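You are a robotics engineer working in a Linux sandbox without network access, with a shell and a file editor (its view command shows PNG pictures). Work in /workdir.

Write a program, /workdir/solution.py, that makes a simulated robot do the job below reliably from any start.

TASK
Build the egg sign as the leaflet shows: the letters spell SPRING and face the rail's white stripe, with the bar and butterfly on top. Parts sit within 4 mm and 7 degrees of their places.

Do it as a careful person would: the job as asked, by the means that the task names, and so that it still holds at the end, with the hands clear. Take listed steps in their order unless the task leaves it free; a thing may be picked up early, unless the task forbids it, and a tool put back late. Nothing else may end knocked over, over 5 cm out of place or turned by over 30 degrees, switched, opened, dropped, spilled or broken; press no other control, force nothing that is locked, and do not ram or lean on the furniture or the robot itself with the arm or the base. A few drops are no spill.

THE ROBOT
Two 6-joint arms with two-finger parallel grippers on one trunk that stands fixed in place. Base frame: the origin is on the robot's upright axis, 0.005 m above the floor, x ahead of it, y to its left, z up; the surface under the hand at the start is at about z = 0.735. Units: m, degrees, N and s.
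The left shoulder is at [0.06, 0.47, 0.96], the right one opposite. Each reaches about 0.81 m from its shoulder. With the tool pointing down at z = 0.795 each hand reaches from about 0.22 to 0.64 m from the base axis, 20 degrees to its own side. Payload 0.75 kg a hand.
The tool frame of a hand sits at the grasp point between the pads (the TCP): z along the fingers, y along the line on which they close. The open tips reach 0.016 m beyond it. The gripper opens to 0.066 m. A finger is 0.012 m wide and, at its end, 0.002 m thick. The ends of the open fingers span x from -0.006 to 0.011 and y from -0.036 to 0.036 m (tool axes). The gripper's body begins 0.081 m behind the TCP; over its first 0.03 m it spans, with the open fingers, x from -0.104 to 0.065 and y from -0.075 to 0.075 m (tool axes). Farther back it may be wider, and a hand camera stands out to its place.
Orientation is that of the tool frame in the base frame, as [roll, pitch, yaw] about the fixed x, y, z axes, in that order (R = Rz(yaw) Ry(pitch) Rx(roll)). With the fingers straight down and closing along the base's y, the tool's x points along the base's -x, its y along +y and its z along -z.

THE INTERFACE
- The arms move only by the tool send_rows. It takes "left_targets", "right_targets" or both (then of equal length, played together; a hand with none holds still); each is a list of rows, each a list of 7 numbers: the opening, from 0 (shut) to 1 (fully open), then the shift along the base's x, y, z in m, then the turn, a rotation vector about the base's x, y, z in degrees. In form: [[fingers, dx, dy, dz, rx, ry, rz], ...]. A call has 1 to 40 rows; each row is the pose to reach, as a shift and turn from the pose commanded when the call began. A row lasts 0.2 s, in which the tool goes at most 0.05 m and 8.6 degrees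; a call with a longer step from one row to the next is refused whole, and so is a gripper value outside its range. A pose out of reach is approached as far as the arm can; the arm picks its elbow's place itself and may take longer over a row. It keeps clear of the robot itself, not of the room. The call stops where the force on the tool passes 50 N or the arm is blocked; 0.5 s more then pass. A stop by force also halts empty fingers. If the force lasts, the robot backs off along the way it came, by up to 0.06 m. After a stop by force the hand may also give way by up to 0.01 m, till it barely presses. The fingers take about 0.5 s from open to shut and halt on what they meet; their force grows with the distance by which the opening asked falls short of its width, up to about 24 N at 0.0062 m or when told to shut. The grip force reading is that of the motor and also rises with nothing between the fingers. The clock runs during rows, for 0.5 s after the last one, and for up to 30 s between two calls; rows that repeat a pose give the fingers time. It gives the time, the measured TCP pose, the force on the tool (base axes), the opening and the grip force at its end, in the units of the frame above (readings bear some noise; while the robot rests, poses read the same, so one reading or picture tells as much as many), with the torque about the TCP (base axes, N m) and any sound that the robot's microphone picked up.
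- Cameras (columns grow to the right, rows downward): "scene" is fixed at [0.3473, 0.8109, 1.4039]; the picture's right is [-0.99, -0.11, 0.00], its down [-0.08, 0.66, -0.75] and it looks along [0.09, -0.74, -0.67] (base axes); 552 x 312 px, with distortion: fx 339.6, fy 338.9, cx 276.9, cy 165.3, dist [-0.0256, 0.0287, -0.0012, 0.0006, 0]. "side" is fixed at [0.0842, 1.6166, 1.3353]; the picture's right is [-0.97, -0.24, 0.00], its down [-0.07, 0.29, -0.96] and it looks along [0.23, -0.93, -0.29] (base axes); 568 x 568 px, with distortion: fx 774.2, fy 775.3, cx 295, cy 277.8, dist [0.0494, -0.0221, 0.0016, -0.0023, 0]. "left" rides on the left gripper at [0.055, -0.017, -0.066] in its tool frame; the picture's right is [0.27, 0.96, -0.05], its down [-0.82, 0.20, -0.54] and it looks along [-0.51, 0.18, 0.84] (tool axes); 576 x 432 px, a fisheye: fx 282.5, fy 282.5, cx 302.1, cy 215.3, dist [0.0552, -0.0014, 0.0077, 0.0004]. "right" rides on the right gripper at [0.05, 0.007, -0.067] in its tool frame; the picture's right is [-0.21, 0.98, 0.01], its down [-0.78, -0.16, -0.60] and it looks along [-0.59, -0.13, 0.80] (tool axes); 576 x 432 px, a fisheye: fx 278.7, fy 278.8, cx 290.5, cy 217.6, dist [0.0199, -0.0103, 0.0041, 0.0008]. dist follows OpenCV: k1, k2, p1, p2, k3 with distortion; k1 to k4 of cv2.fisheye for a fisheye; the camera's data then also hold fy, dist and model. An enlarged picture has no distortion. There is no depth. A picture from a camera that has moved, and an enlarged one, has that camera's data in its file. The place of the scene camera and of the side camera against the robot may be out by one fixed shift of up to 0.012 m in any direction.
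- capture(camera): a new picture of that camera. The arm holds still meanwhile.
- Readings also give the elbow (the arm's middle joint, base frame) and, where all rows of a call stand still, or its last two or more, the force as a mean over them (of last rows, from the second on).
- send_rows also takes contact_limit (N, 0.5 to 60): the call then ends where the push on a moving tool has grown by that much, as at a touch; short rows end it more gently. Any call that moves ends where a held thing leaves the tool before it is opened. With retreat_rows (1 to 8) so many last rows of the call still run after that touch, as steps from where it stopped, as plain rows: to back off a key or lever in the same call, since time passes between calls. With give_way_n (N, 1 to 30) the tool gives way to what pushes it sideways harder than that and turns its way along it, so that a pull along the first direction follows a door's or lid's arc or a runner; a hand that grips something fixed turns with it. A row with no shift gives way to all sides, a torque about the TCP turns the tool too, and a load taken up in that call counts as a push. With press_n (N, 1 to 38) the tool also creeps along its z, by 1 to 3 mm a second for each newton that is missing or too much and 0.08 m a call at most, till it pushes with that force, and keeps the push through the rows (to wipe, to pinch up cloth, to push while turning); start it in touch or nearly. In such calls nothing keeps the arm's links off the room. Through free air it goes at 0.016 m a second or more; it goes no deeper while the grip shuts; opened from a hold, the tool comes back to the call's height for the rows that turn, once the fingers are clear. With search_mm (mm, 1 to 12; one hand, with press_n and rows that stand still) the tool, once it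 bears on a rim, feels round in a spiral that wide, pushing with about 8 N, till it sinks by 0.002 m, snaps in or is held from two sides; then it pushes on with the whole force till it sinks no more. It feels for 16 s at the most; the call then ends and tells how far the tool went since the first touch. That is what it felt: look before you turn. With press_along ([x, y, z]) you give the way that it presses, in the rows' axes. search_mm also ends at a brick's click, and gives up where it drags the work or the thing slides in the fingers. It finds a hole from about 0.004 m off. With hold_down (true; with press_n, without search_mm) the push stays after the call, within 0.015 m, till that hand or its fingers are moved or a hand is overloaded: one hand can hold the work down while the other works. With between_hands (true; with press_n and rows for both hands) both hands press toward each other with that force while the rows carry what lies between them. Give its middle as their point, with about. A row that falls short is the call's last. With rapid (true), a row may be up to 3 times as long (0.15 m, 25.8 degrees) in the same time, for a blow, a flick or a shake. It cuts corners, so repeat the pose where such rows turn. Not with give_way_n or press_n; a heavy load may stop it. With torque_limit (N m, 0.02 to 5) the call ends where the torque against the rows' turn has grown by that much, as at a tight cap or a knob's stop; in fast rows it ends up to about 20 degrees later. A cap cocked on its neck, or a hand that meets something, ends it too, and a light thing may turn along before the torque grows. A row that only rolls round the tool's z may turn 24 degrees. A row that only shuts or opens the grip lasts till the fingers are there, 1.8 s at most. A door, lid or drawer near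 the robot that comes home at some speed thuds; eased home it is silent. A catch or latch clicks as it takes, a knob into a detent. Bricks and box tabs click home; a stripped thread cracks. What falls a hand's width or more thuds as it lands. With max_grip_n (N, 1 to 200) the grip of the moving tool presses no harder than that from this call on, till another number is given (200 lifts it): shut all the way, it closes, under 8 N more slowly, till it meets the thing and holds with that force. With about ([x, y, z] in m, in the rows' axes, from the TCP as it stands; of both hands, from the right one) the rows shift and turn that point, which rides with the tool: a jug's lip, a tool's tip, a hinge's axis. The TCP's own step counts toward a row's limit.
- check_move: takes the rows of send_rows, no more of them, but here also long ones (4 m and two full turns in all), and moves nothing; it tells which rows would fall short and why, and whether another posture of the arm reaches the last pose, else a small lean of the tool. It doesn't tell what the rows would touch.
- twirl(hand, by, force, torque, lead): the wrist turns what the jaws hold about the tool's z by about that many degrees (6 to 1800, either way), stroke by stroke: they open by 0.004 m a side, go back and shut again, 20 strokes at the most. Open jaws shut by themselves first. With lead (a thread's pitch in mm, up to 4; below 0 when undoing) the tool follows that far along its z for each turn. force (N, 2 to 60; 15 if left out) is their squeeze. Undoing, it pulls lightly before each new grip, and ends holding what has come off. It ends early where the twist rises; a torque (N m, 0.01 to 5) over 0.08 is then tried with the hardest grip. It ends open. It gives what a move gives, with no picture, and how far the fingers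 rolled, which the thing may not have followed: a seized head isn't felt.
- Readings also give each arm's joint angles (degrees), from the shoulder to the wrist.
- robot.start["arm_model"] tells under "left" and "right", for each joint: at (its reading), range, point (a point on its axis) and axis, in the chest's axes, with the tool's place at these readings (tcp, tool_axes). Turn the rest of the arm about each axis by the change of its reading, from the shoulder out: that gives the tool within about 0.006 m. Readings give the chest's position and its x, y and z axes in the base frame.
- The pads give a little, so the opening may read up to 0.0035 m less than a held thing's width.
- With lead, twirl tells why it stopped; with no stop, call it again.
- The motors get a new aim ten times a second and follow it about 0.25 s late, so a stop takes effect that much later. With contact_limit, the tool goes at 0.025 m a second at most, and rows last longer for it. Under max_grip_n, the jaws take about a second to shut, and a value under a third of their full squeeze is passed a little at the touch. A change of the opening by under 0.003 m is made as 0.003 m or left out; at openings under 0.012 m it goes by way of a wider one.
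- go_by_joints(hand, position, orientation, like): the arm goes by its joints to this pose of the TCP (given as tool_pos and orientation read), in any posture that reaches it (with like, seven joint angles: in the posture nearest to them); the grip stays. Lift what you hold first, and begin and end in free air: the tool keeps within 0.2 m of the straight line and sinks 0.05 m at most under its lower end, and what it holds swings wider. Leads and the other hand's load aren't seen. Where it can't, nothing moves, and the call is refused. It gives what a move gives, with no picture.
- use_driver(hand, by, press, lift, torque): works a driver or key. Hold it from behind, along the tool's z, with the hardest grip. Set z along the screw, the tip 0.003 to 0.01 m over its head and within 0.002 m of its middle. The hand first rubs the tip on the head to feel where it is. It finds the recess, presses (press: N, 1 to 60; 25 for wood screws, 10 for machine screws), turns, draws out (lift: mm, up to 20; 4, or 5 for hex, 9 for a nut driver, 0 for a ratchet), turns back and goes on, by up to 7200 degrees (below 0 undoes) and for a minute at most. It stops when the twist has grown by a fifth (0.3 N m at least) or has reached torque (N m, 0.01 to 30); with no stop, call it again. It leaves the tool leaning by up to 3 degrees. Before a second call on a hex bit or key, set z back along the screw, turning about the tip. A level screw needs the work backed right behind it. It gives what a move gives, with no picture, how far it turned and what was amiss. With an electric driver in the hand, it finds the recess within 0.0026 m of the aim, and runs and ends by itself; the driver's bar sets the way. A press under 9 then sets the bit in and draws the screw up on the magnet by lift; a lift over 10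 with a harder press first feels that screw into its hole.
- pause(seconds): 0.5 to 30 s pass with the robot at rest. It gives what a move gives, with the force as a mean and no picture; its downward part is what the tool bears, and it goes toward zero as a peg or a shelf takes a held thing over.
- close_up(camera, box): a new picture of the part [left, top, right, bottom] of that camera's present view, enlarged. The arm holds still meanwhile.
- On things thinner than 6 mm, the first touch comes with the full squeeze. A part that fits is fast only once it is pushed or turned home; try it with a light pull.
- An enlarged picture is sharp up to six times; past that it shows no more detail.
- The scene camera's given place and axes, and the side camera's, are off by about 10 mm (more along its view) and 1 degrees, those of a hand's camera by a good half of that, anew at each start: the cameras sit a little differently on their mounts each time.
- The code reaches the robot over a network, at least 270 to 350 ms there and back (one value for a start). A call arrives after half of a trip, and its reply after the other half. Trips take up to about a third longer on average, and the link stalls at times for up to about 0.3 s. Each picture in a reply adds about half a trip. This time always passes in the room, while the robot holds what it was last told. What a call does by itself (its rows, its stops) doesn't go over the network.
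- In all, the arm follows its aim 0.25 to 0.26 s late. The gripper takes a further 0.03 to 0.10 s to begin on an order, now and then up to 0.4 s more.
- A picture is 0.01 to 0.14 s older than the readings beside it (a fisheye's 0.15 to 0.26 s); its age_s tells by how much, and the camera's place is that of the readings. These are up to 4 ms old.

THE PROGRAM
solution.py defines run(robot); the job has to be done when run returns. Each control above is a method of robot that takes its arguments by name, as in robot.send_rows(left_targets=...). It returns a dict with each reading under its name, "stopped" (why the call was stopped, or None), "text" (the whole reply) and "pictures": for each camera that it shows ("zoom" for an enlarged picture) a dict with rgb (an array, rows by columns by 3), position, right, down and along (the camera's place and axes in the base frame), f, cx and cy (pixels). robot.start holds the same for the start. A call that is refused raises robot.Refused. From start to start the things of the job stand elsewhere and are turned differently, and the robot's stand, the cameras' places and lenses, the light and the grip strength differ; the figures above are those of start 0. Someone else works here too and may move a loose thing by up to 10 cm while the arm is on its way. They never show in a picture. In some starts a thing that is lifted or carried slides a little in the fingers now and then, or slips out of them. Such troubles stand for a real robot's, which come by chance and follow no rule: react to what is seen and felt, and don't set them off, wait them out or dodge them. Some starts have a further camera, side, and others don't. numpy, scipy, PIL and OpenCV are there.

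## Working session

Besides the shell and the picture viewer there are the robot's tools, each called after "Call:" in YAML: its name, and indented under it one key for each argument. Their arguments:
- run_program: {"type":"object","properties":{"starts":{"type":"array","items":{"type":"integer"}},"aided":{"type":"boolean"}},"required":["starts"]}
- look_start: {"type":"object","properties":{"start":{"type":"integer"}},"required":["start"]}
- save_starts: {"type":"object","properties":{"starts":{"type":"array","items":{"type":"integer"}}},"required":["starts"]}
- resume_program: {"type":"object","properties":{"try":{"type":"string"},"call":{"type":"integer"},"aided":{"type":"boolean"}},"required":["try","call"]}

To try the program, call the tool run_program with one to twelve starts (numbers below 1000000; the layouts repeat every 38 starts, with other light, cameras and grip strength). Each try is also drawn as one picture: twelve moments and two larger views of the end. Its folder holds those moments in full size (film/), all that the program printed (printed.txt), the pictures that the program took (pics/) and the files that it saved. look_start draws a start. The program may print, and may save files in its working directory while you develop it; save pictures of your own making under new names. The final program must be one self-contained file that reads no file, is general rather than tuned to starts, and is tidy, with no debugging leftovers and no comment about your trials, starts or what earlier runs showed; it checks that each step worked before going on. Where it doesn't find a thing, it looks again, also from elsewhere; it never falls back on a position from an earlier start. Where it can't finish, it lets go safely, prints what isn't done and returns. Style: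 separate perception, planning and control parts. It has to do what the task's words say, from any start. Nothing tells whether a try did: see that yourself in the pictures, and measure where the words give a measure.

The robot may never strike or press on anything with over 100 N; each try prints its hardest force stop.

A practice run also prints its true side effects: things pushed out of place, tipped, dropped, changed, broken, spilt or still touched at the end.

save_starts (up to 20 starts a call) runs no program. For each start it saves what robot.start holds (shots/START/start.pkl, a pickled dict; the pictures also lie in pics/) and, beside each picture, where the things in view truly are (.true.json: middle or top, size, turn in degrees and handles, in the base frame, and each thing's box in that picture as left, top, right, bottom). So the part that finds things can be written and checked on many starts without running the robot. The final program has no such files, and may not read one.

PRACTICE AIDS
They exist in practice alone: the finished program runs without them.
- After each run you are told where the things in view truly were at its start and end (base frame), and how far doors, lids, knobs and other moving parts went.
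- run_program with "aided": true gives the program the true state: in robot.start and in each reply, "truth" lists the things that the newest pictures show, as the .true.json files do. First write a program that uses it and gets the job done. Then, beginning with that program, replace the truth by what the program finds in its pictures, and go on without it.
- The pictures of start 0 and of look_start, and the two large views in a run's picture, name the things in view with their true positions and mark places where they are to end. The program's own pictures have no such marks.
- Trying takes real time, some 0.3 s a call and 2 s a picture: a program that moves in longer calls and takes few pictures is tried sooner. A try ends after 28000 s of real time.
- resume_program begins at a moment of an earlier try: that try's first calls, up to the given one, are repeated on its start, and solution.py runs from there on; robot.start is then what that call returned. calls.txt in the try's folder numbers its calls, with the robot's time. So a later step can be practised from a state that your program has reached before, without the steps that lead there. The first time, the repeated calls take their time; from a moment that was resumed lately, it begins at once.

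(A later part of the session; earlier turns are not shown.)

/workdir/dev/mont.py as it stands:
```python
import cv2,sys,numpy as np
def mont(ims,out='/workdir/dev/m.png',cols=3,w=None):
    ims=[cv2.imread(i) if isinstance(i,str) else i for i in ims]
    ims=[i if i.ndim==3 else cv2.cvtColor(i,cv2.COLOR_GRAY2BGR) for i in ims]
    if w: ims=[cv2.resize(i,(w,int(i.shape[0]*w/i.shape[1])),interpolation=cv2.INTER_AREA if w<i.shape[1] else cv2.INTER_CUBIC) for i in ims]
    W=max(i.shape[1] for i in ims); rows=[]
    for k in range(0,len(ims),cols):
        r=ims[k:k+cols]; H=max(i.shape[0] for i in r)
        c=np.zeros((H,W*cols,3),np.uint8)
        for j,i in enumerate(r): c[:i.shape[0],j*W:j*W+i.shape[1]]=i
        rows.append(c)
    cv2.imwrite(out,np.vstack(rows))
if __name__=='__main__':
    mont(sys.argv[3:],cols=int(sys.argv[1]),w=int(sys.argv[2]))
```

```bash
cd /workdir && cat src/h_task.py
```

```text
# ====================================================================== task

# Where a hand looks over the table, for the left one: x, y, height over the table, heading and lean in degrees.
LOOKOUTS = [(0.28, 0.12, 0.39, -15, 2), (0.30, 0.30, 0.40, 0, 4), (0.48, 0.42, 0.37, -80, 8), (0.42, 0.17, 0.35, 70, 0)]
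MORE_LOOKOUTS = [(0.42, 0.35, 0.42, 0, 18), (0.40, 0.12, 0.39, -15, 20), (0.32, 0.48, 0.40, 20, 8),
                 (0.26, 0.15, 0.38, 0, -8)]
PARKING = (0.26, 0.46, 0.38, 0, 0)
MOST_SURVEYS = 3
MOST_ACTIONS = 40
MOST_SETBACKS = 14
PATIENCE = 4


def around(centre, half):
    return centre + box(*[(-half, half)] * 3)


class Builder:
    def __init__(self, robot):
        self.troubles = (Trouble, robot.Refused)
        self.arms = left, right = [Arm(robot, side) for side in ('left', 'right')]
        left.other, right.other = right, left
        self.world = self.eyes = self.room = self.planner = None
        self.steps, self.missing, self.unchecked = [], [], set()
        self.false_leads = collections.deque(maxlen=2)
        self.setbacks, self.last_trouble = 0, 'it does not stay in its seat'

    def step_of(self, part):
        return next(step for step in self.steps if step.part is part)

    # ---- getting about

    def lookout(self, arm, x, y, height, heading, lean):
        return shift(x, y * arm.sign, self.world.height + height) @ tool_down(heading * arm.sign * DEG, lean * DEG)

    def park(self, arm):
        goal = self.lookout(arm, *PARKING)
        if norm(goal[:3, 3] - arm.tool.position) > 0.05:
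            self.travel(arm, goal, right_of_way=False)

    def travel(self, arm, goal, right_of_way=True):
        """Goes straight out from among the things, through free air, and straight in again."""
        self.back_off(arm)
        waypoints, lack = self.room.route(arm, self.room.way_out(arm, goal))
        if lack > 3 * MM and right_of_way and arm.other.held is None:
            self.park(arm.other)
            return self.travel(arm, goal, False)
        log('lack', lack=lack / MM) if lack > 3 * MM else None
        if lack > 15 * MM:
            raise Trouble('the %s arm has no clear way' % arm.side)
        arm.glide(waypoints)
        if not arm.command_known:
            arm.synchronise()
        if norm(difference(goal, arm.kinematics.tool(waypoints[-1]))[:3]) > 0.01:
            arm.move_straight(goal, speed=0.4)

    def back_off(self, arm):
        goal = self.room.way_out(arm, arm.tool.pose)
        if norm(goal[:3, 3] - arm.tool.position) > 0.01:
            log('out', miss=difference(goal, arm.tool.pose), room=self.room.clearance(arm, goal[None])[0] / MM)
            arm.move_straight(goal, speed=0.3, free=False)

    def stand_by(self, arm):
        """Takes a held part out of the way, over the table on the arm's own side."""
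        shoulder = arm.kinematics.shoulder
        outward = min((body.position - shoulder for body in self.world.bases), key=norm)[:2]
        place = shoulder[:2] + unit(outward) * min(norm(outward), 0.5)
        self.travel(arm, shift(*place, self.world.height + 0.24) @ tool_down(np.arctan2(*outward[::-1])))

    def make_way(self, arm, tools):
        centres, radii = arm_balls(arm, np.array(tools), self.room.balls(arm))
        if arm.other.held is None and self.room.arm_gaps(centres, radii, arm.other, [arm.other.tool.pose]).min() < 0.02:
            self.park(arm.other)

    def free_arms(self, point):
        """The empty hands, the one nearer to the point first."""
        empty = [arm for arm in self.arms if arm.held is None]
        return sorted(empty, key=lambda arm: norm(point - arm.kinematics.shoulder))

    # ---- looking

    def view_rail(self, arm, bearing=0):
        """Looks at the whole rail from a side, and tells whether the view fits."""
        rail = self.world.rail
        outward = unit((rail.position - arm.kinematics.shoulder) * (1, 1, 0))
        direction = about_z(bearing * DEG) @ outward - 1.5 * Z
        self.watch(arm, carry(rail.drawing, RAIL_TOP * (1.2, 2, 1)), direction, anew=bearing != 0)
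        return self.eyes.calibrate(self.eyes.picture(arm))

    def find_rail(self):
        for lookout, arm in itertools.product(LOOKOUTS + MORE_LOOKOUTS, self.arms):
            self.travel(arm, self.lookout(arm, *lookout))
            whole = self.eyes.calibrate(self.eyes.picture(arm))
            glimpsed = self.world.rail.parent is not None
            if whole or (glimpsed and self.view_rail(arm)):
                return arm
            self.park(arm)
        raise Trouble('the rail cannot be found')

    def calibrate(self, arm):
        """Looks at the rail from three sides, which tells the errors of the arm's joints."""
        good = 0
        for bearing in (0, 70, -70, 35, -35, 0):
            good += self.view_rail(arm, bearing)
            log('calibrate', good=good, errors=(arm.errors.state[:6] / DEG).round(1))
            if good == 3:
                return
        raise Trouble('the views of the %s camera do not agree' % arm.side)

    def find_kit(self, views):
        """Tells whether all of the kit is now known."""
        world, eyes = self.world, self.eyes
        stock = {world.letter_board: (world.eggs, EGG_SEATS),
                 world.spindle_board: (world.spindles + [world.butterfly], SPINDLE_SEATS + [BUTTERFLY_SEAT])}
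        for board, (parts, places) in stock.items():
            if board not in world.known and eyes.find(board, views) and not eyes.stock(board, parts, places, views):
                eyes.forget(board)
        for body in world.known:
            eyes.learn_paint(body, views)
        world.bar.paints = world.rail.paints
        return all(board in world.known for board in stock) and eyes.find(world.bar, views)

    def survey(self):
        """Starts afresh: calibrates the arms and finds the kit."""
        self.world = world = World()
        self.missing = []
        self.eyes = Eyes(self.arms, world)
        self.room = Room(world, self.arms)
        self.planner = Planner(world, self.room, self.arms)
        for arm in sorted(self.arms, key=lambda arm: -abs(arm.tool.position[1])):
            arm.synchronise()
            self.park(arm)
        first = self.find_rail()
        views = []
        for lookouts in (LOOKOUTS, MORE_LOOKOUTS):
            for arm in (first, first.other):
                self.park(arm.other)
                if lookouts is LOOKOUTS:
                    self.calibrate(arm)
                for lookout in lookouts:
                    self.travel(arm, self.lookout(arm, *lookout))
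                    views += self.look([arm], [])
            if self.find_kit(views):
                self.room.mark_out(views)
                self.steps, self.unchecked = leaflet_steps(world), set(world.two_sided)
                return
        raise Trouble('the kit cannot be found')

    def watch(self, arm, points, direction, other_tools=(), anew=False):
        """Brings a hand's camera to where it sees the points, about along the direction or against it; if anew, then
        not as it sees them now. After each setback it favours another side."""
        favour = about_z(2.4 * self.setbacks)[:, 0] * 0.4 * (self.setbacks > 0)
        now = unit(points.mean(0) - arm.stance.camera.position) * anew

        def cost(sights, distances):
            sameness = np.maximum(sights @ now - 0.8, 0)
            return distances - np.abs(sights @ unit(direction)) + sights @ favour + 4 * sameness

        goal = self.room.viewpoint(arm, points, cost, other_tools)
        if goal is None:
            self.park(arm)
        else:
            self.travel(arm, goal)

    def look(self, arms, wanted, *close_ups, strict=True):
        """Brings the world up to date. A rail that has been moved counts as lost until it is seen as a whole."""
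        rail, was = self.world.rail, self.world.rail.position
        views = self.eyes.pictures(arms, close_ups)
        lost = self.eyes.update(views, wanted)
        if norm(rail.position - was) > 0.025 and rail not in self.missing:
            lost.append(rail)
        log('look', lost=[body.name for body in lost], views=views, known=self.world.known)
        if lost and strict:
            self.missing += [body for body in lost if all(body is not arm.held for arm in self.arms)]
            raise Trouble('lost sight of the ' + lost[0].name)
        return views

    def recognise(self, body, views):
        """Seeks a lost thing in these views: in its seats, then on the table, except at false leads."""
        world = self.world
        seats = [] if body in world.bases else self.step_of(body).seats
        if self.eyes.find_seated(body, views, [seat for seat in seats if world.occupant(seat) is None]):
            return True
        if body not in world.small_parts:
            return self.eyes.find(body, views)
        cells = GRID[beyond(self.room.desk, GRID) < 0.05]
        for place in self.false_leads:
            cells = cells[norm(cells - place[:2]) > 0.07]
        spots = np.vstack([level(cells, world.height + z * MM) for z in range(4, 60, 6)])
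        return self.eyes.hunt(body, views, spots, 0.55)

    def search(self, body):
        """Looks for a thing round the place where it was, then over the whole table."""
        centre = np.r_[body.position[:2], self.world.height + 0.03]
        if body not in self.world.bases:
            self.note_lost(body)
        arms = self.free_arms(centre)
        if arms[0].other.held is not None:
            self.stand_by(arms[0].other)
        else:
            self.park(arms[0].other)
        outward = unit((centre - arms[0].kinematics.shoulder) * (1, 1, 0))
        shadow = level(carry(body.drawing, body.shape.core[:20])[:, :2], centre[2])
        region = np.vstack([shadow + step for step in box((-0.08, 0.08), (-0.08, 0.08), [0])])
        moves = [functools.partial(self.watch, arms[0], region, outward + side * np.cross(Z, outward) - 2 * Z,
                                   anew=side > 0) for side in (-1, 1)]
        moves += [functools.partial(self.travel, arm, self.lookout(arm, *lookout))
                  for lookouts in (LOOKOUTS, MORE_LOOKOUTS) for arm in arms for lookout in lookouts]
        views = []
        for move in moves:
            move()
            views = views[-2:] + self.look(move.args[:1], [])
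            if len(views) > 1 and self.recognise(body, views):
                self.missing = [other for other in self.missing if other is not body]
                self.unchecked.add(body)
                return
        raise Trouble('the %s cannot be found' % body.name)

    def examine(self, part):
        """Takes a close look at a part: at how it lies, and on which face an egg has its letter or the bar its slot.
        The eggs that stand near it are read too."""
        world = self.world
        arm = self.free_arms(part.position)[0]
        parts, views = [part], []
        if part.carrier is None:
            bar = part is world.bar
            length = part.pose[:3, 0 if bar else 2]
            points = carry(part.drawing, box(np.linspace(-190, 190, 5), [0], [0])) if bar else around(part.middle, 0.03)
            for side in (-1, 1):
                self.watch(arm, points, side * unit(np.cross(Z, length)) - (1 if bar else 2) * Z, anew=side > 0)
                spots = [part.point(x) for x in (-HOLE_X, 0, HOLE_X)] if bar else [part.middle]
                views += self.look([arm], [], *(around(spot, 0.04 if bar else 0.05) for spot in spots))
            if not self.eyes.find_lie(part, views):
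                self.missing.append(part)
                self.false_leads.append(part.middle)
                raise Trouble('the %s is not where it seemed' % part.name)
        elif part in world.eggs:
            parts += [egg for egg in world.eggs if egg in self.unchecked - {part} and egg.carrier is part.carrier]
            faces = [carry(egg.drawing, box((-12, 12), [0], (10, 38))) for egg in parts + [part] * 6]
            self.watch(arm, np.vstack(faces), part.pose[:3, 1])
            views += self.look([arm], [part], np.vstack([egg.corners for egg in parts]))
        self.unchecked -= {body for body in parts if not views or body not in world.two_sided
                           or self.eyes.correct_side(body, views)}

    # ---- handling

    def grip(self, body, hold):
        arm, grasp = hold.arm, hold.grasp

        def goal(short=0.0):
            return hold.tool(body.pose) @ shift(z=-short)

        planned = goal()
        self.make_way(arm, [goal(), goal(0.1)])
        self.travel(arm, goal(0.06))
        arm.set_fingers(grasp.opening)
        self.look([arm], [body])
        if (np.abs(difference(goal(), planned)) > spreads(20, 15)).any():
            self.unchecked.add(body)
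            raise Trouble('the %s has moved' % body.name)
        arm.move_straight(goal(0.032))
        self.look([arm], [body], around(carry(goal(), PAD), 0.025))
        arm.settle(goal(0.030), PAD, 1.5, 1.5, 2)
        arm.move_straight(goal(0.012), speed=0.2)
        arm.settle(goal(0.012), PAD, 1.2, 1.2, 2)
        arm.move_straight(goal(), speed=0.15, free=False)
        arm.settle(goal(), PAD, 1.5, 1.5, 2)
        log('grip', arm=arm, miss=arm.miss(goal(), PAD))
        blocked = norm(arm.miss(goal(), PAD)[:3]) > 6 * MM
        if not blocked:
            arm.set_fingers(0)
        log('shut', arm=arm, width=grasp.width)
        if blocked or abs(arm.opening + 0.7 * MM - grasp.width) > 3.5 * MM:
            self.eyes.belief.doubt(body, sliding(3, 3))
            self.let_go(arm, grasp.opening)
            raise Trouble('the fingers missed the %s' % body.name)

    @staticmethod
    def let_go(arm, opening):
        arm.relax()
        arm.set_fingers(opening)
        arm.held = None
        arm.move_straight(arm.tool.pose @ shift(z=-0.055), speed=0.4)
        arm.set_fingers(FULL_OPENING)

    def note_held(self, part, hold):
        self.eyes.place(part, hold.arm.tool.pose @ inverse(hold.grasp.pose), hold.arm.tool, spreads(1.5, 2))
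        hold.arm.held = part

    def note_lost(self, part):
        part.put(part.pose)
        self.eyes.forget(part)
        self.missing.append(part)

    def slide_rail(self, hold, goal):
        """Slides the rail in strokes, bearing lightly on it so that the fingertip doesn't ride up out of its slot."""
        arm, rail = hold.arm, self.world.rail
        self.grip(rail, hold)
        tools = np.array([hold.tool(between(rail.pose, goal, share)) for share in np.linspace(0.1, 1, 10)])
        self.missing.append(rail)
        try:
            self.make_way(arm, tools)
            bearing = 4 * MM
            for stroke in np.split(tools, (1, 4)):
                arm.move_straight(*(shift(z=-bearing) @ stroke), speed=0.25, free=False)
                bearing += np.clip(-arm.miss(stroke[-1], PAD)[2], -2 * MM, 6 * MM)
                log('slid', arm=arm, miss=arm.miss(stroke[-1], PAD))
        finally:
            end = arm.tool.pose @ inverse(hold.grasp.pose)
            end = flat_pose(*end[:2, 3], yaw_of(end), self.world.height)
            self.eyes.place(rail, end, self.world.table, sliding(4, 3))
            self.let_go(arm, max(hold.grasp.opening, arm.opening + 4 * MM))
        self.missing.remove(rail)
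        arm.move_straight(arm.tool.pose @ shift(z=-0.07), speed=0.6)
        self.look([arm], [rail])

    def drag(self, part, arm, tool, pull):
        """Presses the shut fingers on a lying part and draws it along."""
        log('== drag ' + part.name, side=arm.side, pull=pull)
        self.make_way(arm, [tool, shift(*pull) @ tool])
        self.travel(arm, shift(z=0.03) @ tool @ shift(z=-0.05))
        was = part.pose
        self.look([arm], [part])
        tool = part.pose @ inverse(was) @ tool
        arm.set_fingers(0)
        self.missing.append(part)
        arm.move_straight(shift(z=0.03) @ tool, shift(z=-3 * MM) @ tool, speed=0.15, free=False)
        arm.move_straight(shift(*(pull - 3 * MM * Z)) @ tool, speed=0.15, free=False)
        log('dragged', arm=arm)
        arm.move_straight(shift(z=0.06) @ arm.tool.pose, speed=0.2, free=False)
        arm.set_fingers(FULL_OPENING)

    def take(self, step, hold):
        arm, part = hold.arm, step.part
        log('== take ' + part.name, side=arm.side, cost=hold.cost, grasp=step.grasps.index(hold.grasp))
        self.grip(part, hold)
        self.eyes.jostle(part)
        self.note_held(part, hold)
        arm.move_straight(shift(z=step.depth + 8 * MM) @ arm.tool.pose, speed=0.12, free=False)
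        log('lifted', arm=arm)

    def hand_over(self, part, hold):
        giver = hold.arm.other
        log('== hand over ' + part.name, cost=hold.cost)
        goal = self.planner.meeting(part, hold) @ inverse(part.state)
        self.make_way(giver, [goal])
        self.travel(giver, goal)
        self.eyes.loosen(part, 2, 5)
        self.eyes.belief.doubt(part, spreads(2.5, 3))
        self.grip(part, hold)
        self.note_held(part, hold)
        self.let_go(giver, giver.opening + 16 * MM)

    def lay_down(self, arm):
        """Leaves the held part on a bare spot of the table."""
        part = arm.held
        log('== lay down ' + part.name)
        goal = self.planner.bare_spot(arm)
        self.make_way(arm, [goal, shift(z=0.1) @ goal])
        self.travel(arm, shift(z=0.05) @ goal)
        arm.move_straight(goal, speed=0.15, free=False)
        self.note_lost(part)
        self.let_go(arm, FULL_OPENING)

    def sight(self, step, slip, strict=True):
        """Both cameras look at a part and its seat. It may have slipped by these millimetres and degrees."""
        part = step.part
        if part.carrier is None:
            self.eyes.loosen(part, *slip)
        whole = [part.corners] if len(step.tips) == 1 else []
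        close_ups = [np.vstack(whole + [around(mouth, 0.015)]) for mouth in step.mouths]
        views = self.look(self.arms, [part, step.seat.body], *close_ups, strict=strict)
        log('  tips', at=(step.errors()[0] / MM).round(1).tolist(), angle=step.errors()[1] / DEG)
        return views

    def bring(self, step, hold):
        """Carries a part over its seat, with the other hand's camera looking on."""
        arm, part = hold.arm, step.part
        planned = hold.over(step, 0)
        self.make_way(arm, [planned, hold.over(step, 0.12)])
        self.travel(arm, self.room.way_out(arm, hold.over(step, step.depth + 5 * MM)))
        places = [*(step.mouths + 0.007 * Z), *(step.mouths + 0.03 * Z), *carry(part.pose, step.tips)]
        spots = np.vstack([around(place, 0.006) for place in places])
        self.watch(arm.other, spots, planned[:3, 1], [planned, hold.over(step, 0.1)])
        views = self.sight(step, (2, 5))
        if part in self.world.two_sided and self.eyes.correct_side(part, views) < 0:
            raise Trouble('the %s is held the wrong way round' % part.name)
        if (np.abs(difference(hold.over(step, 0), planned)) > spreads(20, 12)).any():
            raise Trouble('the %s or its seat has moved' % part.name)

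    def enter(self, step, hold):
        """Feels the tips of the held part into their seat."""
        arm = hold.arm
        for _ in range(4):
            arm.move_straight(hold.over(step, step.depth + 5 * MM))
            self.sight(step, (0.5, 1.5))
            arm.settle(hold.over(step, step.depth + 3 * MM), step.held_tip, (1.5, 1.5, 2.5), 1.2, 2)
            for radius in (step.search, 2 * step.search, 2 * step.search):
                if not step.entered:
                    arm.wiggle(hold.over(step, step.depth - 6 * MM), step.held_tip, radius)
                    log('enter', arm=arm, miss=arm.miss(hold.over(step, step.depth), step.held_tip))
            self.eyes.jostle(step.seat.body)
            if step.entered:
                self.sight(step, (1, 3))
                if step.entered:
                    return
            rise = step.depth + 5 * MM - step.errors()[0][:, 2].min()
            arm.move_straight(shift(z=rise) @ arm.tool.pose, speed=0.2, free=False)
        raise Trouble('the %s did not find its way in' % step.part.name)

    def put(self, step, hold):
        arm = hold.arm
        log('== put ' + step.part.name, cost=hold.cost, home=step in self.steps)
        self.bring(step, hold)
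        self.enter(step, hold)
        for _ in range(3):
            arm.wiggle(hold.over(step, -3 * MM), step.held_tip, 0.6 * MM, 10)
            self.eyes.jostle(step.seat.body)
            log('home', arm=arm, miss=arm.miss(hold.over(step, 0), step.held_tip))
            self.sight(step, (1, 2), strict=False)
            if step.errors()[0][:, 2].max() < 1.5 * MM:
                break
        self.eyes.place(step.part, step.seat.pose @ hold.spin, step.seat, play(step.part) + spreads((0, 0, 1), 0))
        self.let_go(arm, hold.grasp.opening)
        self.eyes.jostle(step.seat.body)
        self.sight(step, (0, 0))

    # ---- the job

    @property
    def holder(self):
        return next((arm for arm in self.arms if arm.held is not None), None)

    def steps_left(self):
        return [step for step in self.steps if not step.check()]

    def built_in(self, part):
        world = self.world
        under_bar = part is not world.bar and part.carrier is world.rail and world.bar.carrier is world.rail
        return under_bar or len(world.group(part)) > 1

    def advance(self, steps):
        """Does the next thing that the first of these steps needs."""
        holder = self.holder
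        step = steps[0] if holder is None else self.step_of(holder.held)
        if self.missing:
            return self.search(self.missing[0])
        if holder is None and self.built_in(step.part):
            raise Trouble('the %s does not sit right under the parts on top of it' % step.part.name)
        if holder is None and step.part in self.unchecked:
            return self.examine(step.part)
        slide = self.planner.slide(steps) if holder is None else None
        if slide:
            log('== slide', side=slide[0].arm.side, miss=difference(slide[1], self.world.rail.pose))
            return self.slide_rail(*slide)
        leg, hold = (step, self.planner.first_hold(step)) if holder is None else self.planner.next_hold(step, holder)
        drag = hold.cost >= UNWORKABLE and step.part.parent is self.world.table and self.planner.drag(step)
        if drag:
            return self.drag(step.part, *drag)
        if hold.cost > HOPELESS:
            self.unchecked.add(step.part)
            raise Trouble('no hand can get at the %s or its seat' % step.part.name)
        if holder is None:
            return self.take(step, hold)
        return self.put(leg, hold) if hold.arm is holder else self.hand_over(step.part, hold)

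    def inspect(self):
        """Looks over the whole sign. Where the bar sits right, so do the spindles."""
        rail = self.world.rail
        parts = [step.part for step in self.steps if step.part not in self.world.spindles]
        arm = self.free_arms(rail.position)[0]
        self.park(arm.other)
        self.watch(arm, np.array([part.middle for part in parts]), rail.pose[:3, 1])
        self.look([arm], parts, *(around(rail.point(x, 0, 85), 0.07) for x in (-115, 0, 115)))

    def regroup(self):
        """After a setback: notes a part that has left the fingers and gets the hands clear. Where setbacks pile up,
        it lays the part down to take it anew, and calibrates again."""
        for arm in sorted(self.arms, key=lambda arm: arm.held is not None):
            if arm.held is not None:
                arm.set_fingers(0)
                if arm.opening < 3 * MM:
                    self.note_lost(arm.held)
                    arm.held = None
            self.back_off(arm)
            if arm.held is None and arm.fingers < 1:
                arm.set_fingers(FULL_OPENING)
        if self.steps and self.setbacks % PATIENCE == 0:
            if self.holder:
                self.lay_down(self.holder)
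            for arm in self.arms if self.world.rail not in self.missing else []:
                self.eyes.belief.doubt(arm.errors, JOINT_DOUBT / 4)
                self.park(arm.other)
                self.calibrate(arm)

    def attempt(self, action, *arguments):
        """Tells whether the action went without trouble."""
        try:
            action(*arguments)
        except self.troubles as trouble:
            log('TROUBLE ' + str(trouble))
            print('Setback: %s.' % trouble)
            self.setbacks += 1
            self.last_trouble = str(trouble)
            return False
        return True

    def build(self):
        """Works until the sign has passed its inspection, and tells whether it has."""
        actions = collections.Counter()
        while True:
            left = self.steps_left()
            log('state', builder=self) if self.steps else None
            task = left[0] if left else self.inspect if self.steps else self.survey
            self.setbacks *= task in actions
            actions[task] += 1
            if actions[task] > (MOST_ACTIONS if left else MOST_SURVEYS) or self.setbacks > MOST_SETBACKS:
                return False
            if not (self.attempt(self.advance, left) if left else self.attempt(task)):
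                self.attempt(self.regroup) or self.attempt(self.regroup)
            elif task == self.inspect and not self.steps_left():
                return True

    def withdraw(self):
        """Lets go of what is still held and takes both hands away from the work."""
        if self.holder:
            self.attempt(self.lay_down, self.holder)
        for arm in self.arms * 2:
            self.attempt(self.back_off, arm)
            self.attempt(self.park, arm)


def run(robot):
    builder = Builder(robot)
    try:
        built = builder.build()
    finally:
        builder.withdraw()
    if built:
        print('The egg sign is built.')
    else:
        undone = [step.part.name for step in builder.steps_left()] if builder.steps else ['the whole sign']
        print('Not done: %s (%s).' % (', '.join(undone) or 'the last check', builder.last_trouble))
```

Call:
run_program:
  starts: [225,226,227,228,232,236,238,230,231,233,234,237]

```text
start 225: the program ran to its end; ended at 875 s after 500 calls; force stops 0; side effects: none; picture: runs/035_start225/film.png
truly, at the start (base frame, m): slotted sign rail middle [0.48, 0.002, 0.744], turned 179.0 degrees; top bar middle [0.389, 0.423, 0.751], turned -153.0 degrees; wooden butterfly middle [0.491, 0.367, 0.779], turned -82.0 degrees; beaded spindle middle [0.314, 0.341, 0.803], turned -156.0 degrees; beaded spindle middle [0.398, 0.353, 0.803], turned 128.0 degrees; letter egg middle [0.338, -0.252, 0.775], turned -111.0 degrees; letter egg middle [0.368, -0.189, 0.775], turned 65.0 degrees; letter egg middle [0.5, -0.174, 0.775], turned 65.0 degrees; letter egg middle [0.47, -0.237, 0.775], turned 65.0 degrees; letter egg middle [0.397, -0.126, 0.775], turned 65.0 degrees; letter egg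 middle [0.441, -0.3, 0.775], turned 65.0 degrees; letter board middle [0.427, -0.217, 0.744], turned -115.0 degrees; spindle board middle [0.412, 0.389, 0.747], turned -82.0 degrees
truly, at the end (base frame, m): slotted sign rail middle [0.429, -0.011, 0.744], turned -179.0 degrees; top bar middle [0.429, -0.012, 0.846], turned 0.0 degrees; wooden butterfly middle [0.429, -0.012, 0.87], turned 1.0 degrees; beaded spindle middle [0.576, -0.01, 0.798], turned -134.0 degrees; beaded spindle middle [0.282, -0.013, 0.798], turned 6.0 degrees; letter egg middle [0.54, -0.01, 0.776], turned 180.0 degrees; letter egg middle [0.495, -0.011, 0.776], turned -180.0 degrees; letter egg middle [0.451, -0.011, 0.776], turned 180.0 degrees; letter egg middle [0.407, -0.012, 0.776], turned -178.0 degrees; letter egg middle [0.362, -0.012, 0.776], turned 180.0 degrees; letter egg middle [0.318, -0.012, 0.776], turned -178.0 degrees; spindle board middle [0.412, 0.389, 0.747], turned -82.0 degrees
The egg sign is built.

start 226: the program ran to its end; ended at 872 s after 516 calls; force stops 0; side effects: none; picture: runs/035_start226/film.png
truly, at the start (base frame, m): slotted sign rail middle [0.448, 0.138, 0.753], turned -179.0 degrees; top bar middle [0.411, 0.408, 0.751], turned -174.0 degrees; wooden butterfly middle [0.509, 0.304, 0.787], turned -77.0 degrees; beaded spindle middle [0.336, 0.268, 0.81], turned -163.0 degrees; beaded spindle middle [0.418, 0.285, 0.81], turned 101.0 degrees; letter egg middle [0.379, -0.257, 0.783], turned 79.0 degrees; letter egg middle [0.393, -0.189, 0.783], turned -101.0 degrees; letter egg middle [0.406, -0.121, 0.783], turned 79.0 degrees; letter egg middle [0.489, -0.279, 0.783], turned 79.0 degrees; letter egg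 middle [0.503, -0.211, 0.783], turned -101.0 degrees; letter egg middle [0.516, -0.143, 0.783], turned 79.0 degrees; letter board middle [0.457, -0.202, 0.752], turned -101.0 degrees; spindle board middle [0.43, 0.32, 0.755], turned -78.0 degrees
truly, at the end (base frame, m): slotted sign rail middle [0.439, 0.007, 0.753], turned 174.0 degrees; top bar middle [0.44, 0.007, 0.853], turned 174.0 degrees; wooden butterfly middle [0.439, 0.007, 0.877], turned -6.0 degrees; beaded spindle middle [0.584, -0.009, 0.806], turned -136.0 degrees; beaded spindle middle [0.295, 0.023, 0.806], turned -7.0 degrees; letter egg middle [0.548, -0.005, 0.784], turned 173.0 degrees; letter egg middle [0.505, 0.0, 0.784], turned 173.0 degrees; letter egg middle [0.461, 0.005, 0.784], turned 173.0 degrees; letter egg middle [0.418, 0.01, 0.784], turned 175.0 degrees; letter egg middle [0.374, 0.015, 0.784], turned 173.0 degrees; letter egg middle [0.33, 0.019, 0.784], turned 173.0 degrees; spindle board middle [0.428, 0.319, 0.755], turned -78.0 degrees
The egg sign is built.

start 227: the program ran to its end; ended at 1037 s after 556 calls; force stops 0; side effects: none; picture: runs/035_start227/film.png
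truly, at the start (base frame, m): slotted sign rail middle [0.431, -0.037, 0.748], turned -88.0 degrees; top bar middle [0.714, 0.225, 0.75], turned 79.0 degrees; wooden butterfly middle [0.653, 0.236, 0.785], turned 84.0 degrees; beaded spindle middle [0.461, 0.257, 0.811], turned 47.0 degrees; beaded spindle middle [0.552, 0.247, 0.811], turned 85.0 degrees; letter egg middle [0.501, -0.346, 0.781], turned 92.0 degrees; letter egg middle [0.379, -0.349, 0.781], turned 92.0 degrees; letter egg middle [0.503, -0.421, 0.781], turned -91.0 degrees; letter egg middle [0.381, -0.424, 0.781], turned 92.0 degrees; letter egg middle [0.377, -0.274, 0.781], turned -88.0 degrees; letter egg middle [0.499, -0.27, 0.781], turned 92.0 degrees; letter board middle [0.45, -0.347, 0.747], turned -88.0 degrees
truly, at the end (base frame, m): slotted sign rail middle [0.394, -0.021, 0.748], turned -98.0 degrees; top bar middle [0.395, -0.021, 0.858], turned 82.0 degrees; wooden butterfly middle [0.395, -0.021, 0.884], turned 82.0 degrees; beaded spindle middle [0.371, -0.178, 0.806], turned 75.0 degrees; beaded spindle middle [0.417, 0.137, 0.806], turned 82.0 degrees; letter egg middle [0.411, 0.097, 0.782], turned -99.0 degrees; letter egg middle [0.404, 0.05, 0.782], turned -99.0 degrees; letter egg middle [0.398, 0.003, 0.782], turned -99.0 degrees; letter egg middle [0.391, -0.045, 0.782], turned -99.0 degrees; letter egg middle [0.383, -0.092, 0.782], turned -99.0 degrees; letter egg middle [0.377, -0.14, 0.782], turned -99.0 degrees; letter board middle [0.449, -0.347, 0.747], turned -88.0 degrees
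Setback: the bar or its seat has moved.
The egg sign is built.

start 228: the program ran to its end; ended at 851 s after 509 calls; force stops 0; side effects: none; picture: runs/035_start228/film.png
truly, at the start (base frame, m): slotted sign rail middle [0.473, 0.08, 0.749], turned -149.0 degrees; top bar middle [0.44, 0.433, 0.759], turned 170.0 degrees; wooden butterfly middle [0.534, 0.336, 0.788], turned -99.0 degrees; beaded spindle middle [0.334, 0.367, 0.815], turned -84.0 degrees; beaded spindle middle [0.429, 0.352, 0.815], turned 118.0 degrees; letter egg middle [0.447, -0.198, 0.783], turned -91.0 degrees; letter egg middle [0.319, -0.195, 0.783], turned -96.0 degrees; letter egg middle [0.316, -0.352, 0.783], turned -91.0 degrees; letter egg middle [0.445, -0.277, 0.783], turned -91.0 degrees; letter egg middle [0.317, -0.274, 0.783], turned 89.0 degrees; letter egg middle [0.443, -0.356, 0.783], turned 89.0 degrees; letter board middle [0.392, -0.276, 0.748], turned -91.0 degrees; spindle board middle [0.456, 0.386, 0.751], turned -99.0 degrees
truly, at the end (base frame, m): slotted sign rail middle [0.321, 0.042, 0.749], turned -95.0 degrees; top bar middle [0.322, 0.042, 0.864], turned -94.0 degrees; wooden butterfly middle [0.322, 0.042, 0.891], turned -95.0 degrees; beaded spindle middle [0.335, 0.208, 0.809], turned -79.0 degrees; beaded spindle middle [0.308, -0.123, 0.809], turned 125.0 degrees; letter egg middle [0.332, 0.167, 0.785], turned -95.0 degrees; letter egg middle [0.328, 0.117, 0.785], turned -95.0 degrees; letter egg middle [0.324, 0.068, 0.785], turned -95.0 degrees; letter egg middle [0.32, 0.017, 0.785], turned -95.0 degrees; letter egg middle [0.315, -0.033, 0.785], turned -95.0 degrees; letter egg middle [0.311, -0.082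, 0.785], turned -95.0 degrees; spindle board middle [0.455, 0.386, 0.751], turned -99.0 degrees; letter board middle [0.392, -0.276, 0.748], turned -91.0 degrees
The egg sign is built.

start 232: the program ran to its end; ended at 889 s after 506 calls; force stops 0; side effects: none; picture: runs/035_start232/film.png
truly, at the start (base frame, m): slotted sign rail middle [0.558, 0.031, 0.748], turned -43.0 degrees; top bar middle [0.489, 0.343, 0.752], turned 169.0 degrees; wooden butterfly middle [0.598, 0.252, 0.783], turned 105.0 degrees; beaded spindle middle [0.418, 0.221, 0.808], turned 120.0 degrees; beaded spindle middle [0.504, 0.236, 0.808], turned 145.0 degrees; letter egg middle [0.383, -0.359, 0.78], turned -99.0 degrees; letter egg middle [0.507, -0.304, 0.78], turned -98.0 degrees; letter egg middle [0.488, -0.445, 0.78], turned 82.0 degrees; letter egg middle [0.392, -0.289, 0.78], turned 82.0 degrees; letter egg middle [0.497, -0.375, 0.78], turned 82.0 degrees; letter egg middle [0.373, -0.43, 0.78], turned 82.0 degrees; letter board middle [0.45, -0.368, 0.748], turned -98.0 degrees; spindle board middle [0.517, 0.272, 0.751], turned -80.0 degrees
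truly, at the end (base frame, m): slotted sign rail middle [0.4, -0.009, 0.748], turned -62.0 degrees; top bar middle [0.401, -0.009, 0.852], turned 118.0 degrees; wooden butterfly middle [0.401, -0.008, 0.877], turned 117.0 degrees; beaded spindle middle [0.47, -0.142, 0.803], turned 135.0 degrees; beaded spindle middle [0.33, 0.124, 0.803], turned 163.0 degrees; letter egg middle [0.347, 0.092, 0.781], turned -60.0 degrees; letter egg middle [0.369, 0.052, 0.781], turned -63.0 degrees; letter egg middle [0.39, 0.012, 0.781], turned -63.0 degrees; letter egg middle [0.41, -0.028, 0.781], turned -62.0 degrees; letter egg middle [0.431, -0.069, 0.781], turned -63.0 degrees; letter egg middle [0.452, -0.109, 0.781], turned -63.0 degrees; letter board middle [0.448, -0.369, 0.748], turned -97.0 degrees
The egg sign is built.

start 236: the program ran to its end; ended at 920 s after 521 calls; force stops 0; side effects: none; picture: runs/035_start236/film.png
truly, at the start (base frame, m): slotted sign rail middle [0.345, -0.075, 0.746], turned 99.0 degrees; top bar middle [0.525, 0.232, 0.757], turned 175.0 degrees; wooden butterfly middle [0.596, 0.152, 0.785], turned 85.0 degrees; beaded spindle middle [0.393, 0.171, 0.812], turned -105.0 degrees; beaded spindle middle [0.489, 0.162, 0.812], turned -10.0 degrees; letter egg middle [0.323, -0.416, 0.781], turned -91.0 degrees; letter egg middle [0.324, -0.337, 0.781], turned -89.0 degrees; letter egg middle [0.451, -0.418, 0.781], turned 89.0 degrees; letter egg middle [0.45, -0.497, 0.781], turned 89.0 degrees; letter egg middle [0.322, -0.495, 0.781], turned -91.0 degrees; letter egg middle [0.452, -0.338, 0.781], turned -91.0 degrees; spindle board middle [0.514, 0.197, 0.748], turned -95.0 degrees; letter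 board middle [0.398, -0.417, 0.745], turned -91.0 degrees
truly, at the end (base frame, m): slotted sign rail middle [0.345, -0.074, 0.746], turned 99.0 degrees; top bar middle [0.346, -0.075, 0.861], turned 99.0 degrees; wooden butterfly middle [0.346, -0.076, 0.889], turned 99.0 degrees; beaded spindle middle [0.319, 0.09, 0.807], turned 89.0 degrees; beaded spindle middle [0.372, -0.239, 0.807], turned 18.0 degrees; letter egg middle [0.366, -0.199, 0.782], turned 99.0 degrees; letter egg middle [0.357, -0.149, 0.782], turned 98.0 degrees; letter egg middle [0.349, -0.099, 0.782], turned 99.0 degrees; letter egg middle [0.341, -0.049, 0.782], turned 99.0 degrees; letter egg middle [0.333, 0.0, 0.782], turned 99.0 degrees; letter egg middle [0.326, 0.05, 0.782], turned 99.0 degrees; letter board middle [0.396, -0.417, 0.745], turned -90.0 degrees
The egg sign is built.

start 238: the program ran to its end; ended at 956 s after 530 calls; force stops 0; side effects: none; picture: runs/035_start238/film.png
truly, at the start (base frame, m): slotted sign rail middle [0.527, -0.054, 0.761], turned -172.0 degrees; top bar middle [0.501, 0.26, 0.77], turned 174.0 degrees; wooden butterfly middle [0.628, 0.183, 0.795], turned 87.0 degrees; beaded spindle middle [0.453, 0.192, 0.819], turned 99.0 degrees; beaded spindle middle [0.536, 0.187, 0.819], turned -33.0 degrees; letter egg middle [0.331, -0.408, 0.791], turned 72.0 degrees; letter egg middle [0.35, -0.342, 0.791], turned 74.0 degrees; letter egg middle [0.438, -0.438, 0.791], turned -106.0 degrees; letter egg middle [0.369, -0.276, 0.791], turned -106.0 degrees; letter egg middle [0.457, -0.372, 0.791], turned 74.0 degrees; letter egg middle [0.476, -0.306, 0.791], turned -108.0 degrees; letter board middle [0.412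, -0.36, 0.761], turned -106.0 degrees; spray bottle middle [0.677, -0.378, 0.884], turned -16.0 degrees
truly, at the end (base frame, m): slotted sign rail middle [0.356, -0.023, 0.761], turned -112.0 degrees; top bar middle [0.356, -0.023, 0.861], turned -112.0 degrees; wooden butterfly middle [0.356, -0.023, 0.885], turned 69.0 degrees; beaded spindle middle [0.41, 0.111, 0.814], turned 83.0 degrees; beaded spindle middle [0.303, -0.158, 0.814], turned -23.0 degrees; letter egg middle [0.396, 0.078, 0.792], turned -110.0 degrees; letter egg middle [0.38, 0.037, 0.792], turned -112.0 degrees; letter egg middle [0.364, -0.003, 0.792], turned -113.0 degrees; letter egg middle [0.348, -0.043, 0.792], turned -112.0 degrees; letter egg middle [0.332, -0.084, 0.792], turned -113.0 degrees; letter egg middle [0.316, -0.124, 0.792], turned -113.0 degrees; letter board middle [0.41, -0.362, 0.761], turned -106.0 degrees
Setback: lost sight of the rail.
The egg sign is built.

start 230: the program ran to its end; ended at 975 s after 549 calls; force stops 0; side effects: none; picture: runs/035_start230/film.png
truly, at the start (base frame, m): slotted sign rail middle [0.52, -0.008, 0.751], turned -105.0 degrees; top bar middle [0.414, 0.37, 0.757], turned 15.0 degrees; wooden butterfly middle [0.522, 0.254, 0.788], turned 85.0 degrees; beaded spindle middle [0.329, 0.271, 0.814], turned -125.0 degrees; beaded spindle middle [0.421, 0.263, 0.814], turned -58.0 degrees; letter egg middle [0.378, -0.424, 0.784], turned -79.0 degrees; letter egg middle [0.363, -0.35, 0.784], turned 101.0 degrees; letter egg middle [0.498, -0.401, 0.784], turned 101.0 degrees; letter egg middle [0.469, -0.253, 0.784], turned -79.0 degrees; letter egg middle [0.483, -0.327, 0.784], turned 104.0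 degrees; letter egg middle [0.349, -0.277, 0.784], turned 97.0 degrees; letter board middle [0.433, -0.337, 0.751], turned -79.0 degrees; spindle board middle [0.444, 0.296, 0.754], turned -95.0 degrees
truly, at the end (base frame, m): slotted sign rail middle [0.346, -0.035, 0.751], turned -106.0 degrees; top bar middle [0.346, -0.035, 0.861], turned 74.0 degrees; wooden butterfly middle [0.346, -0.035, 0.887], turned 74.0 degrees; beaded spindle middle [0.302, -0.188, 0.809], turned -120.0 degrees; beaded spindle middle [0.389, 0.117, 0.809], turned -65.0 degrees; letter egg middle [0.379, 0.08, 0.785], turned -106.0 degrees; letter egg middle [0.366, 0.034, 0.785], turned -106.0 degrees; letter egg middle [0.353, -0.012, 0.785], turned -107.0 degrees; letter egg middle [0.339, -0.058, 0.785], turned -107.0 degrees; letter egg middle [0.326, -0.104, 0.785], turned -106.0 degrees; letter egg middle [0.313, -0.15, 0.785], turned -107.0 degrees; letter board middle [0.432, -0.337, 0.751], turned -79.0 degrees
Setback: the views of the left camera do not agree.
The egg sign is built.

start 231: the program ran to its end; ended at 998 s after 535 calls; force stops 0; side effects: none; picture: runs/035_start231/film.png
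truly, at the start (base frame, m): slotted sign rail middle [0.418, 0.047, 0.747], turned -71.0 degrees; top bar middle [0.409, 0.514, 0.741], turned -18.0 degrees; wooden butterfly middle [0.507, 0.304, 0.784], turned 91.0 degrees; beaded spindle middle [0.313, 0.301, 0.81], turned 162.0 degrees; beaded spindle middle [0.405, 0.303, 0.81], turned -51.0 degrees; letter egg middle [0.455, -0.228, 0.78], turned 89.0 degrees; letter egg middle [0.331, -0.378, 0.78], turned 89.0 degrees; letter egg middle [0.455, -0.304, 0.78], turned -91.0 degrees; letter egg middle [0.332, -0.302, 0.78], turned 89.0 degrees; letter egg middle [0.333, -0.226, 0.78], turned -91.0 degrees; letter egg middle [0.454, -0.379, 0.78], turned 89.0 degrees; letter board middle [0.403, -0.303, 0.746], turned -91.0 degrees; spindle board middle [0.424, 0.339, 0.749], turned -89.0 degrees
truly, at the end (base frame, m): slotted sign rail middle [0.365, 0.015, 0.747], turned -70.0 degrees; top bar middle [0.365, 0.015, 0.857], turned 110.0 degrees; wooden butterfly middle [0.365, 0.015, 0.883], turned 110.0 degrees; beaded spindle middle [0.311, 0.165, 0.805], turned -176.0 degrees; beaded spindle middle [0.419, -0.135, 0.805], turned -31.0 degrees; letter egg middle [0.324, 0.128, 0.781], turned -71.0 degrees; letter egg middle [0.34, 0.083, 0.781], turned -71.0 degrees; letter egg middle [0.356, 0.038, 0.781], turned -71.0 degrees; letter egg middle [0.373, -0.007, 0.781], turned -70.0 degrees; letter egg middle [0.389, -0.052, 0.781], turned -70.0 degrees; letter egg middle [0.405, -0.097, 0.781], turned -71.0 degrees; spindle board middle [0.422, 0.34, 0.749], turned -89.0 degrees; letter board middle [0.404, -0.303, 0.746], turned -90.0 degrees; spray bottle middle [0.544, 0.65, 0.868], turned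 -14.0 degrees
The egg sign is built.

start 233: the program ran to its end; ended at 911 s after 523 calls; force stops 0; side effects: none; picture: runs/035_start233/film.png
truly, at the start (base frame, m): slotted sign rail middle [0.412, -0.042, 0.758], turned 98.0 degrees; top bar middle [0.484, 0.307, 0.765], turned 170.0 degrees; wooden butterfly middle [0.528, 0.215, 0.794], turned 94.0 degrees; beaded spindle middle [0.342, 0.202, 0.819], turned 138.0 degrees; beaded spindle middle [0.43, 0.208, 0.819], turned 73.0 degrees; letter egg middle [0.342, -0.442, 0.79], turned -89.0 degrees; letter egg middle [0.339, -0.297, 0.79], turned -89.0 degrees; letter egg middle [0.46, -0.439, 0.79], turned 91.0 degrees; letter egg middle [0.34, -0.37, 0.79], turned -89.0 degrees; letter egg middle [0.456, -0.294, 0.79], turned 91.0 degrees; letter egg middle [0.458, -0.367, 0.79], turned -87.0 degrees; letter board middle [0.409, -0.368, 0.758], turned -89.0 degrees; spindle board middle [0.447, 0.244, 0.761], turned -86.0 degrees
truly, at the end (base frame, m): slotted sign rail middle [0.412, -0.042, 0.758], turned 98.0 degrees; top bar middle [0.413, -0.042, 0.865], turned -82.0 degrees; wooden butterfly middle [0.413, -0.042, 0.889], turned 98.0 degrees; beaded spindle middle [0.433, -0.194, 0.814], turned 172.0 degrees; beaded spindle middle [0.392, 0.11, 0.814], turned -103.0 degrees; letter egg middle [0.428, -0.156, 0.791], turned 97.0 degrees; letter egg middle [0.422, -0.11, 0.791], turned 97.0 degrees; letter egg middle [0.416, -0.064, 0.791], turned 97.0 degrees; letter egg middle [0.409, -0.019, 0.791], turned 97.0 degrees; letter egg middle [0.403, 0.027, 0.791], turned 97.0 degrees; letter egg middle [0.396, 0.073, 0.791], turned 97.0 degrees; letter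 board middle [0.408, -0.368, 0.758], turned -89.0 degrees
The egg sign is built.

start 234: the program ran to its end; ended at 1075 s after 599 calls; force stops 0; side effects: none; picture: runs/035_start234/film.png
truly, at the start (base frame, m): slotted sign rail middle [0.535, 0.103, 0.743], turned -71.0 degrees; top bar middle [0.69, 0.347, 0.738], turned 74.0 degrees; wooden butterfly middle [0.583, 0.357, 0.777], turned 91.0 degrees; beaded spindle middle [0.406, 0.353, 0.801], turned 24.0 degrees; beaded spindle middle [0.49, 0.355, 0.801], turned -85.0 degrees; letter egg middle [0.554, -0.185, 0.773], turned 97.0 degrees; letter egg middle [0.459, -0.334, 0.773], turned 97.0 degrees; letter egg middle [0.451, -0.266, 0.773], turned -83.0 degrees; letter egg middle [0.443, -0.198, 0.773], turned 97.0 degrees; letter egg middle [0.57, -0.322, 0.773], turned -83.0 degrees; letter egg middle [0.562, -0.254, 0.773], turned 97.0 degrees; letter board middle [0.516, -0.259, 0.743], turned -83.0 degrees; spindle board middle [0.508, 0.388, 0.746], turned -89.0 degrees
truly, at the end (base frame, m): slotted sign rail middle [0.389, 0.025, 0.743], turned -79.0 degrees; top bar middle [0.39, 0.024, 0.844], turned 101.0 degrees; wooden butterfly middle [0.39, 0.025, 0.867], turned 101.0 degrees; beaded spindle middle [0.362, 0.167, 0.796], turned 32.0 degrees; beaded spindle middle [0.416, -0.117, 0.796], turned -60.0 degrees; letter egg middle [0.369, 0.132, 0.774], turned -78.0 degrees; letter egg middle [0.377, 0.09, 0.774], turned -79.0 degrees; letter egg middle [0.385, 0.047, 0.774], turned -79.0 degrees; letter egg middle [0.393, 0.004, 0.774], turned -78.0 degrees; letter egg middle [0.401, -0.039, 0.774], turned -79.0 degrees; letter egg middle [0.41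, -0.082, 0.774], turned -79.0 degrees
The egg sign is built.

start 237: the program ran to its end; ended at 868 s after 511 calls; force stops 0; side effects: none; picture: runs/035_start237/film.png
truly, at the start (base frame, m): slotted sign rail middle [0.489, 0.02, 0.748], turned 149.0 degrees; top bar middle [0.516, 0.339, 0.753], turned -174.0 degrees; wooden butterfly middle [0.582, 0.228, 0.784], turned 81.0 degrees; beaded spindle middle [0.397, 0.256, 0.809], turned 12.0 degrees; beaded spindle middle [0.484, 0.243, 0.809], turned -139.0 degrees; letter egg middle [0.342, -0.23, 0.78], turned 93.0 degrees; letter egg middle [0.346, -0.303, 0.78], turned 93.0 degrees; letter egg middle [0.464, -0.296, 0.78], turned 93.0 degrees; letter egg middle [0.46, -0.223, 0.78], turned 93.0 degrees; letter egg middle [0.468, -0.369, 0.78], turned 93.0 degrees; letter egg middle [0.35, -0.375, 0.78], turned 93.0 degrees; letter board middle [0.415, -0.299, 0.748], turned -87.0 degrees; spindle board middle [0.509, 0.274, 0.751], turned -99.0 degrees
truly, at the end (base frame, m): slotted sign rail middle [0.406, -0.019, 0.748], turned 139.0 degrees; top bar middle [0.405, -0.019, 0.855], turned -40.0 degrees; wooden butterfly middle [0.406, -0.019, 0.88], turned 140.0 degrees; beaded spindle middle [0.523, -0.119, 0.804], turned 54.0 degrees; beaded spindle middle [0.289, 0.081, 0.804], turned 98.0 degrees; letter egg middle [0.494, -0.094, 0.781], turned 139.0 degrees; letter egg middle [0.459, -0.064, 0.781], turned 139.0 degrees; letter egg middle [0.423, -0.034, 0.781], turned 139.0 degrees; letter egg middle [0.388, -0.004, 0.781], turned 140.0 degrees; letter egg middle [0.353, 0.026, 0.781], turned 139.0 degrees; letter egg middle [0.318, 0.056, 0.781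], turned 139.0 degrees; letter board middle [0.414, -0.299, 0.748], turned -87.0 degrees
The egg sign is built.
```

```bash
cd /workdir && cmp solution.py dev/sol_032.py && echo same && cat dev/ends.py && cd dev && python ends.py 035 && ls ../runs/035_start225 ../runs/035_start225/film
```

```text
same
import glob,sys,cv2
from mont import mont
ims=[]
for d in sorted(glob.glob('/workdir/runs/%s*'%sys.argv[1])):
    P=sorted(glob.glob(d+'/pics/*.png')); w=[p for p in P if 'zoom' not in p][-1]
    im=cv2.imread(w); cv2.putText(im,d.split('start')[1],(5,30),0,1,(0,0,255),2); ims.append(im)
mont(ims,cols=3,w=576)
../runs/035_start225:
calls.txt
film
film.png
pics
printed.txt
solution.py

../runs/035_start225/film:
00_0s.png
01_39s.png
02_66s.png
03_118s.png
04_155s.png
05_217s.png
06_279s.png
07_386s.png
08_477s.png
09_662s.png
10_780s.png
11_875s.png
```

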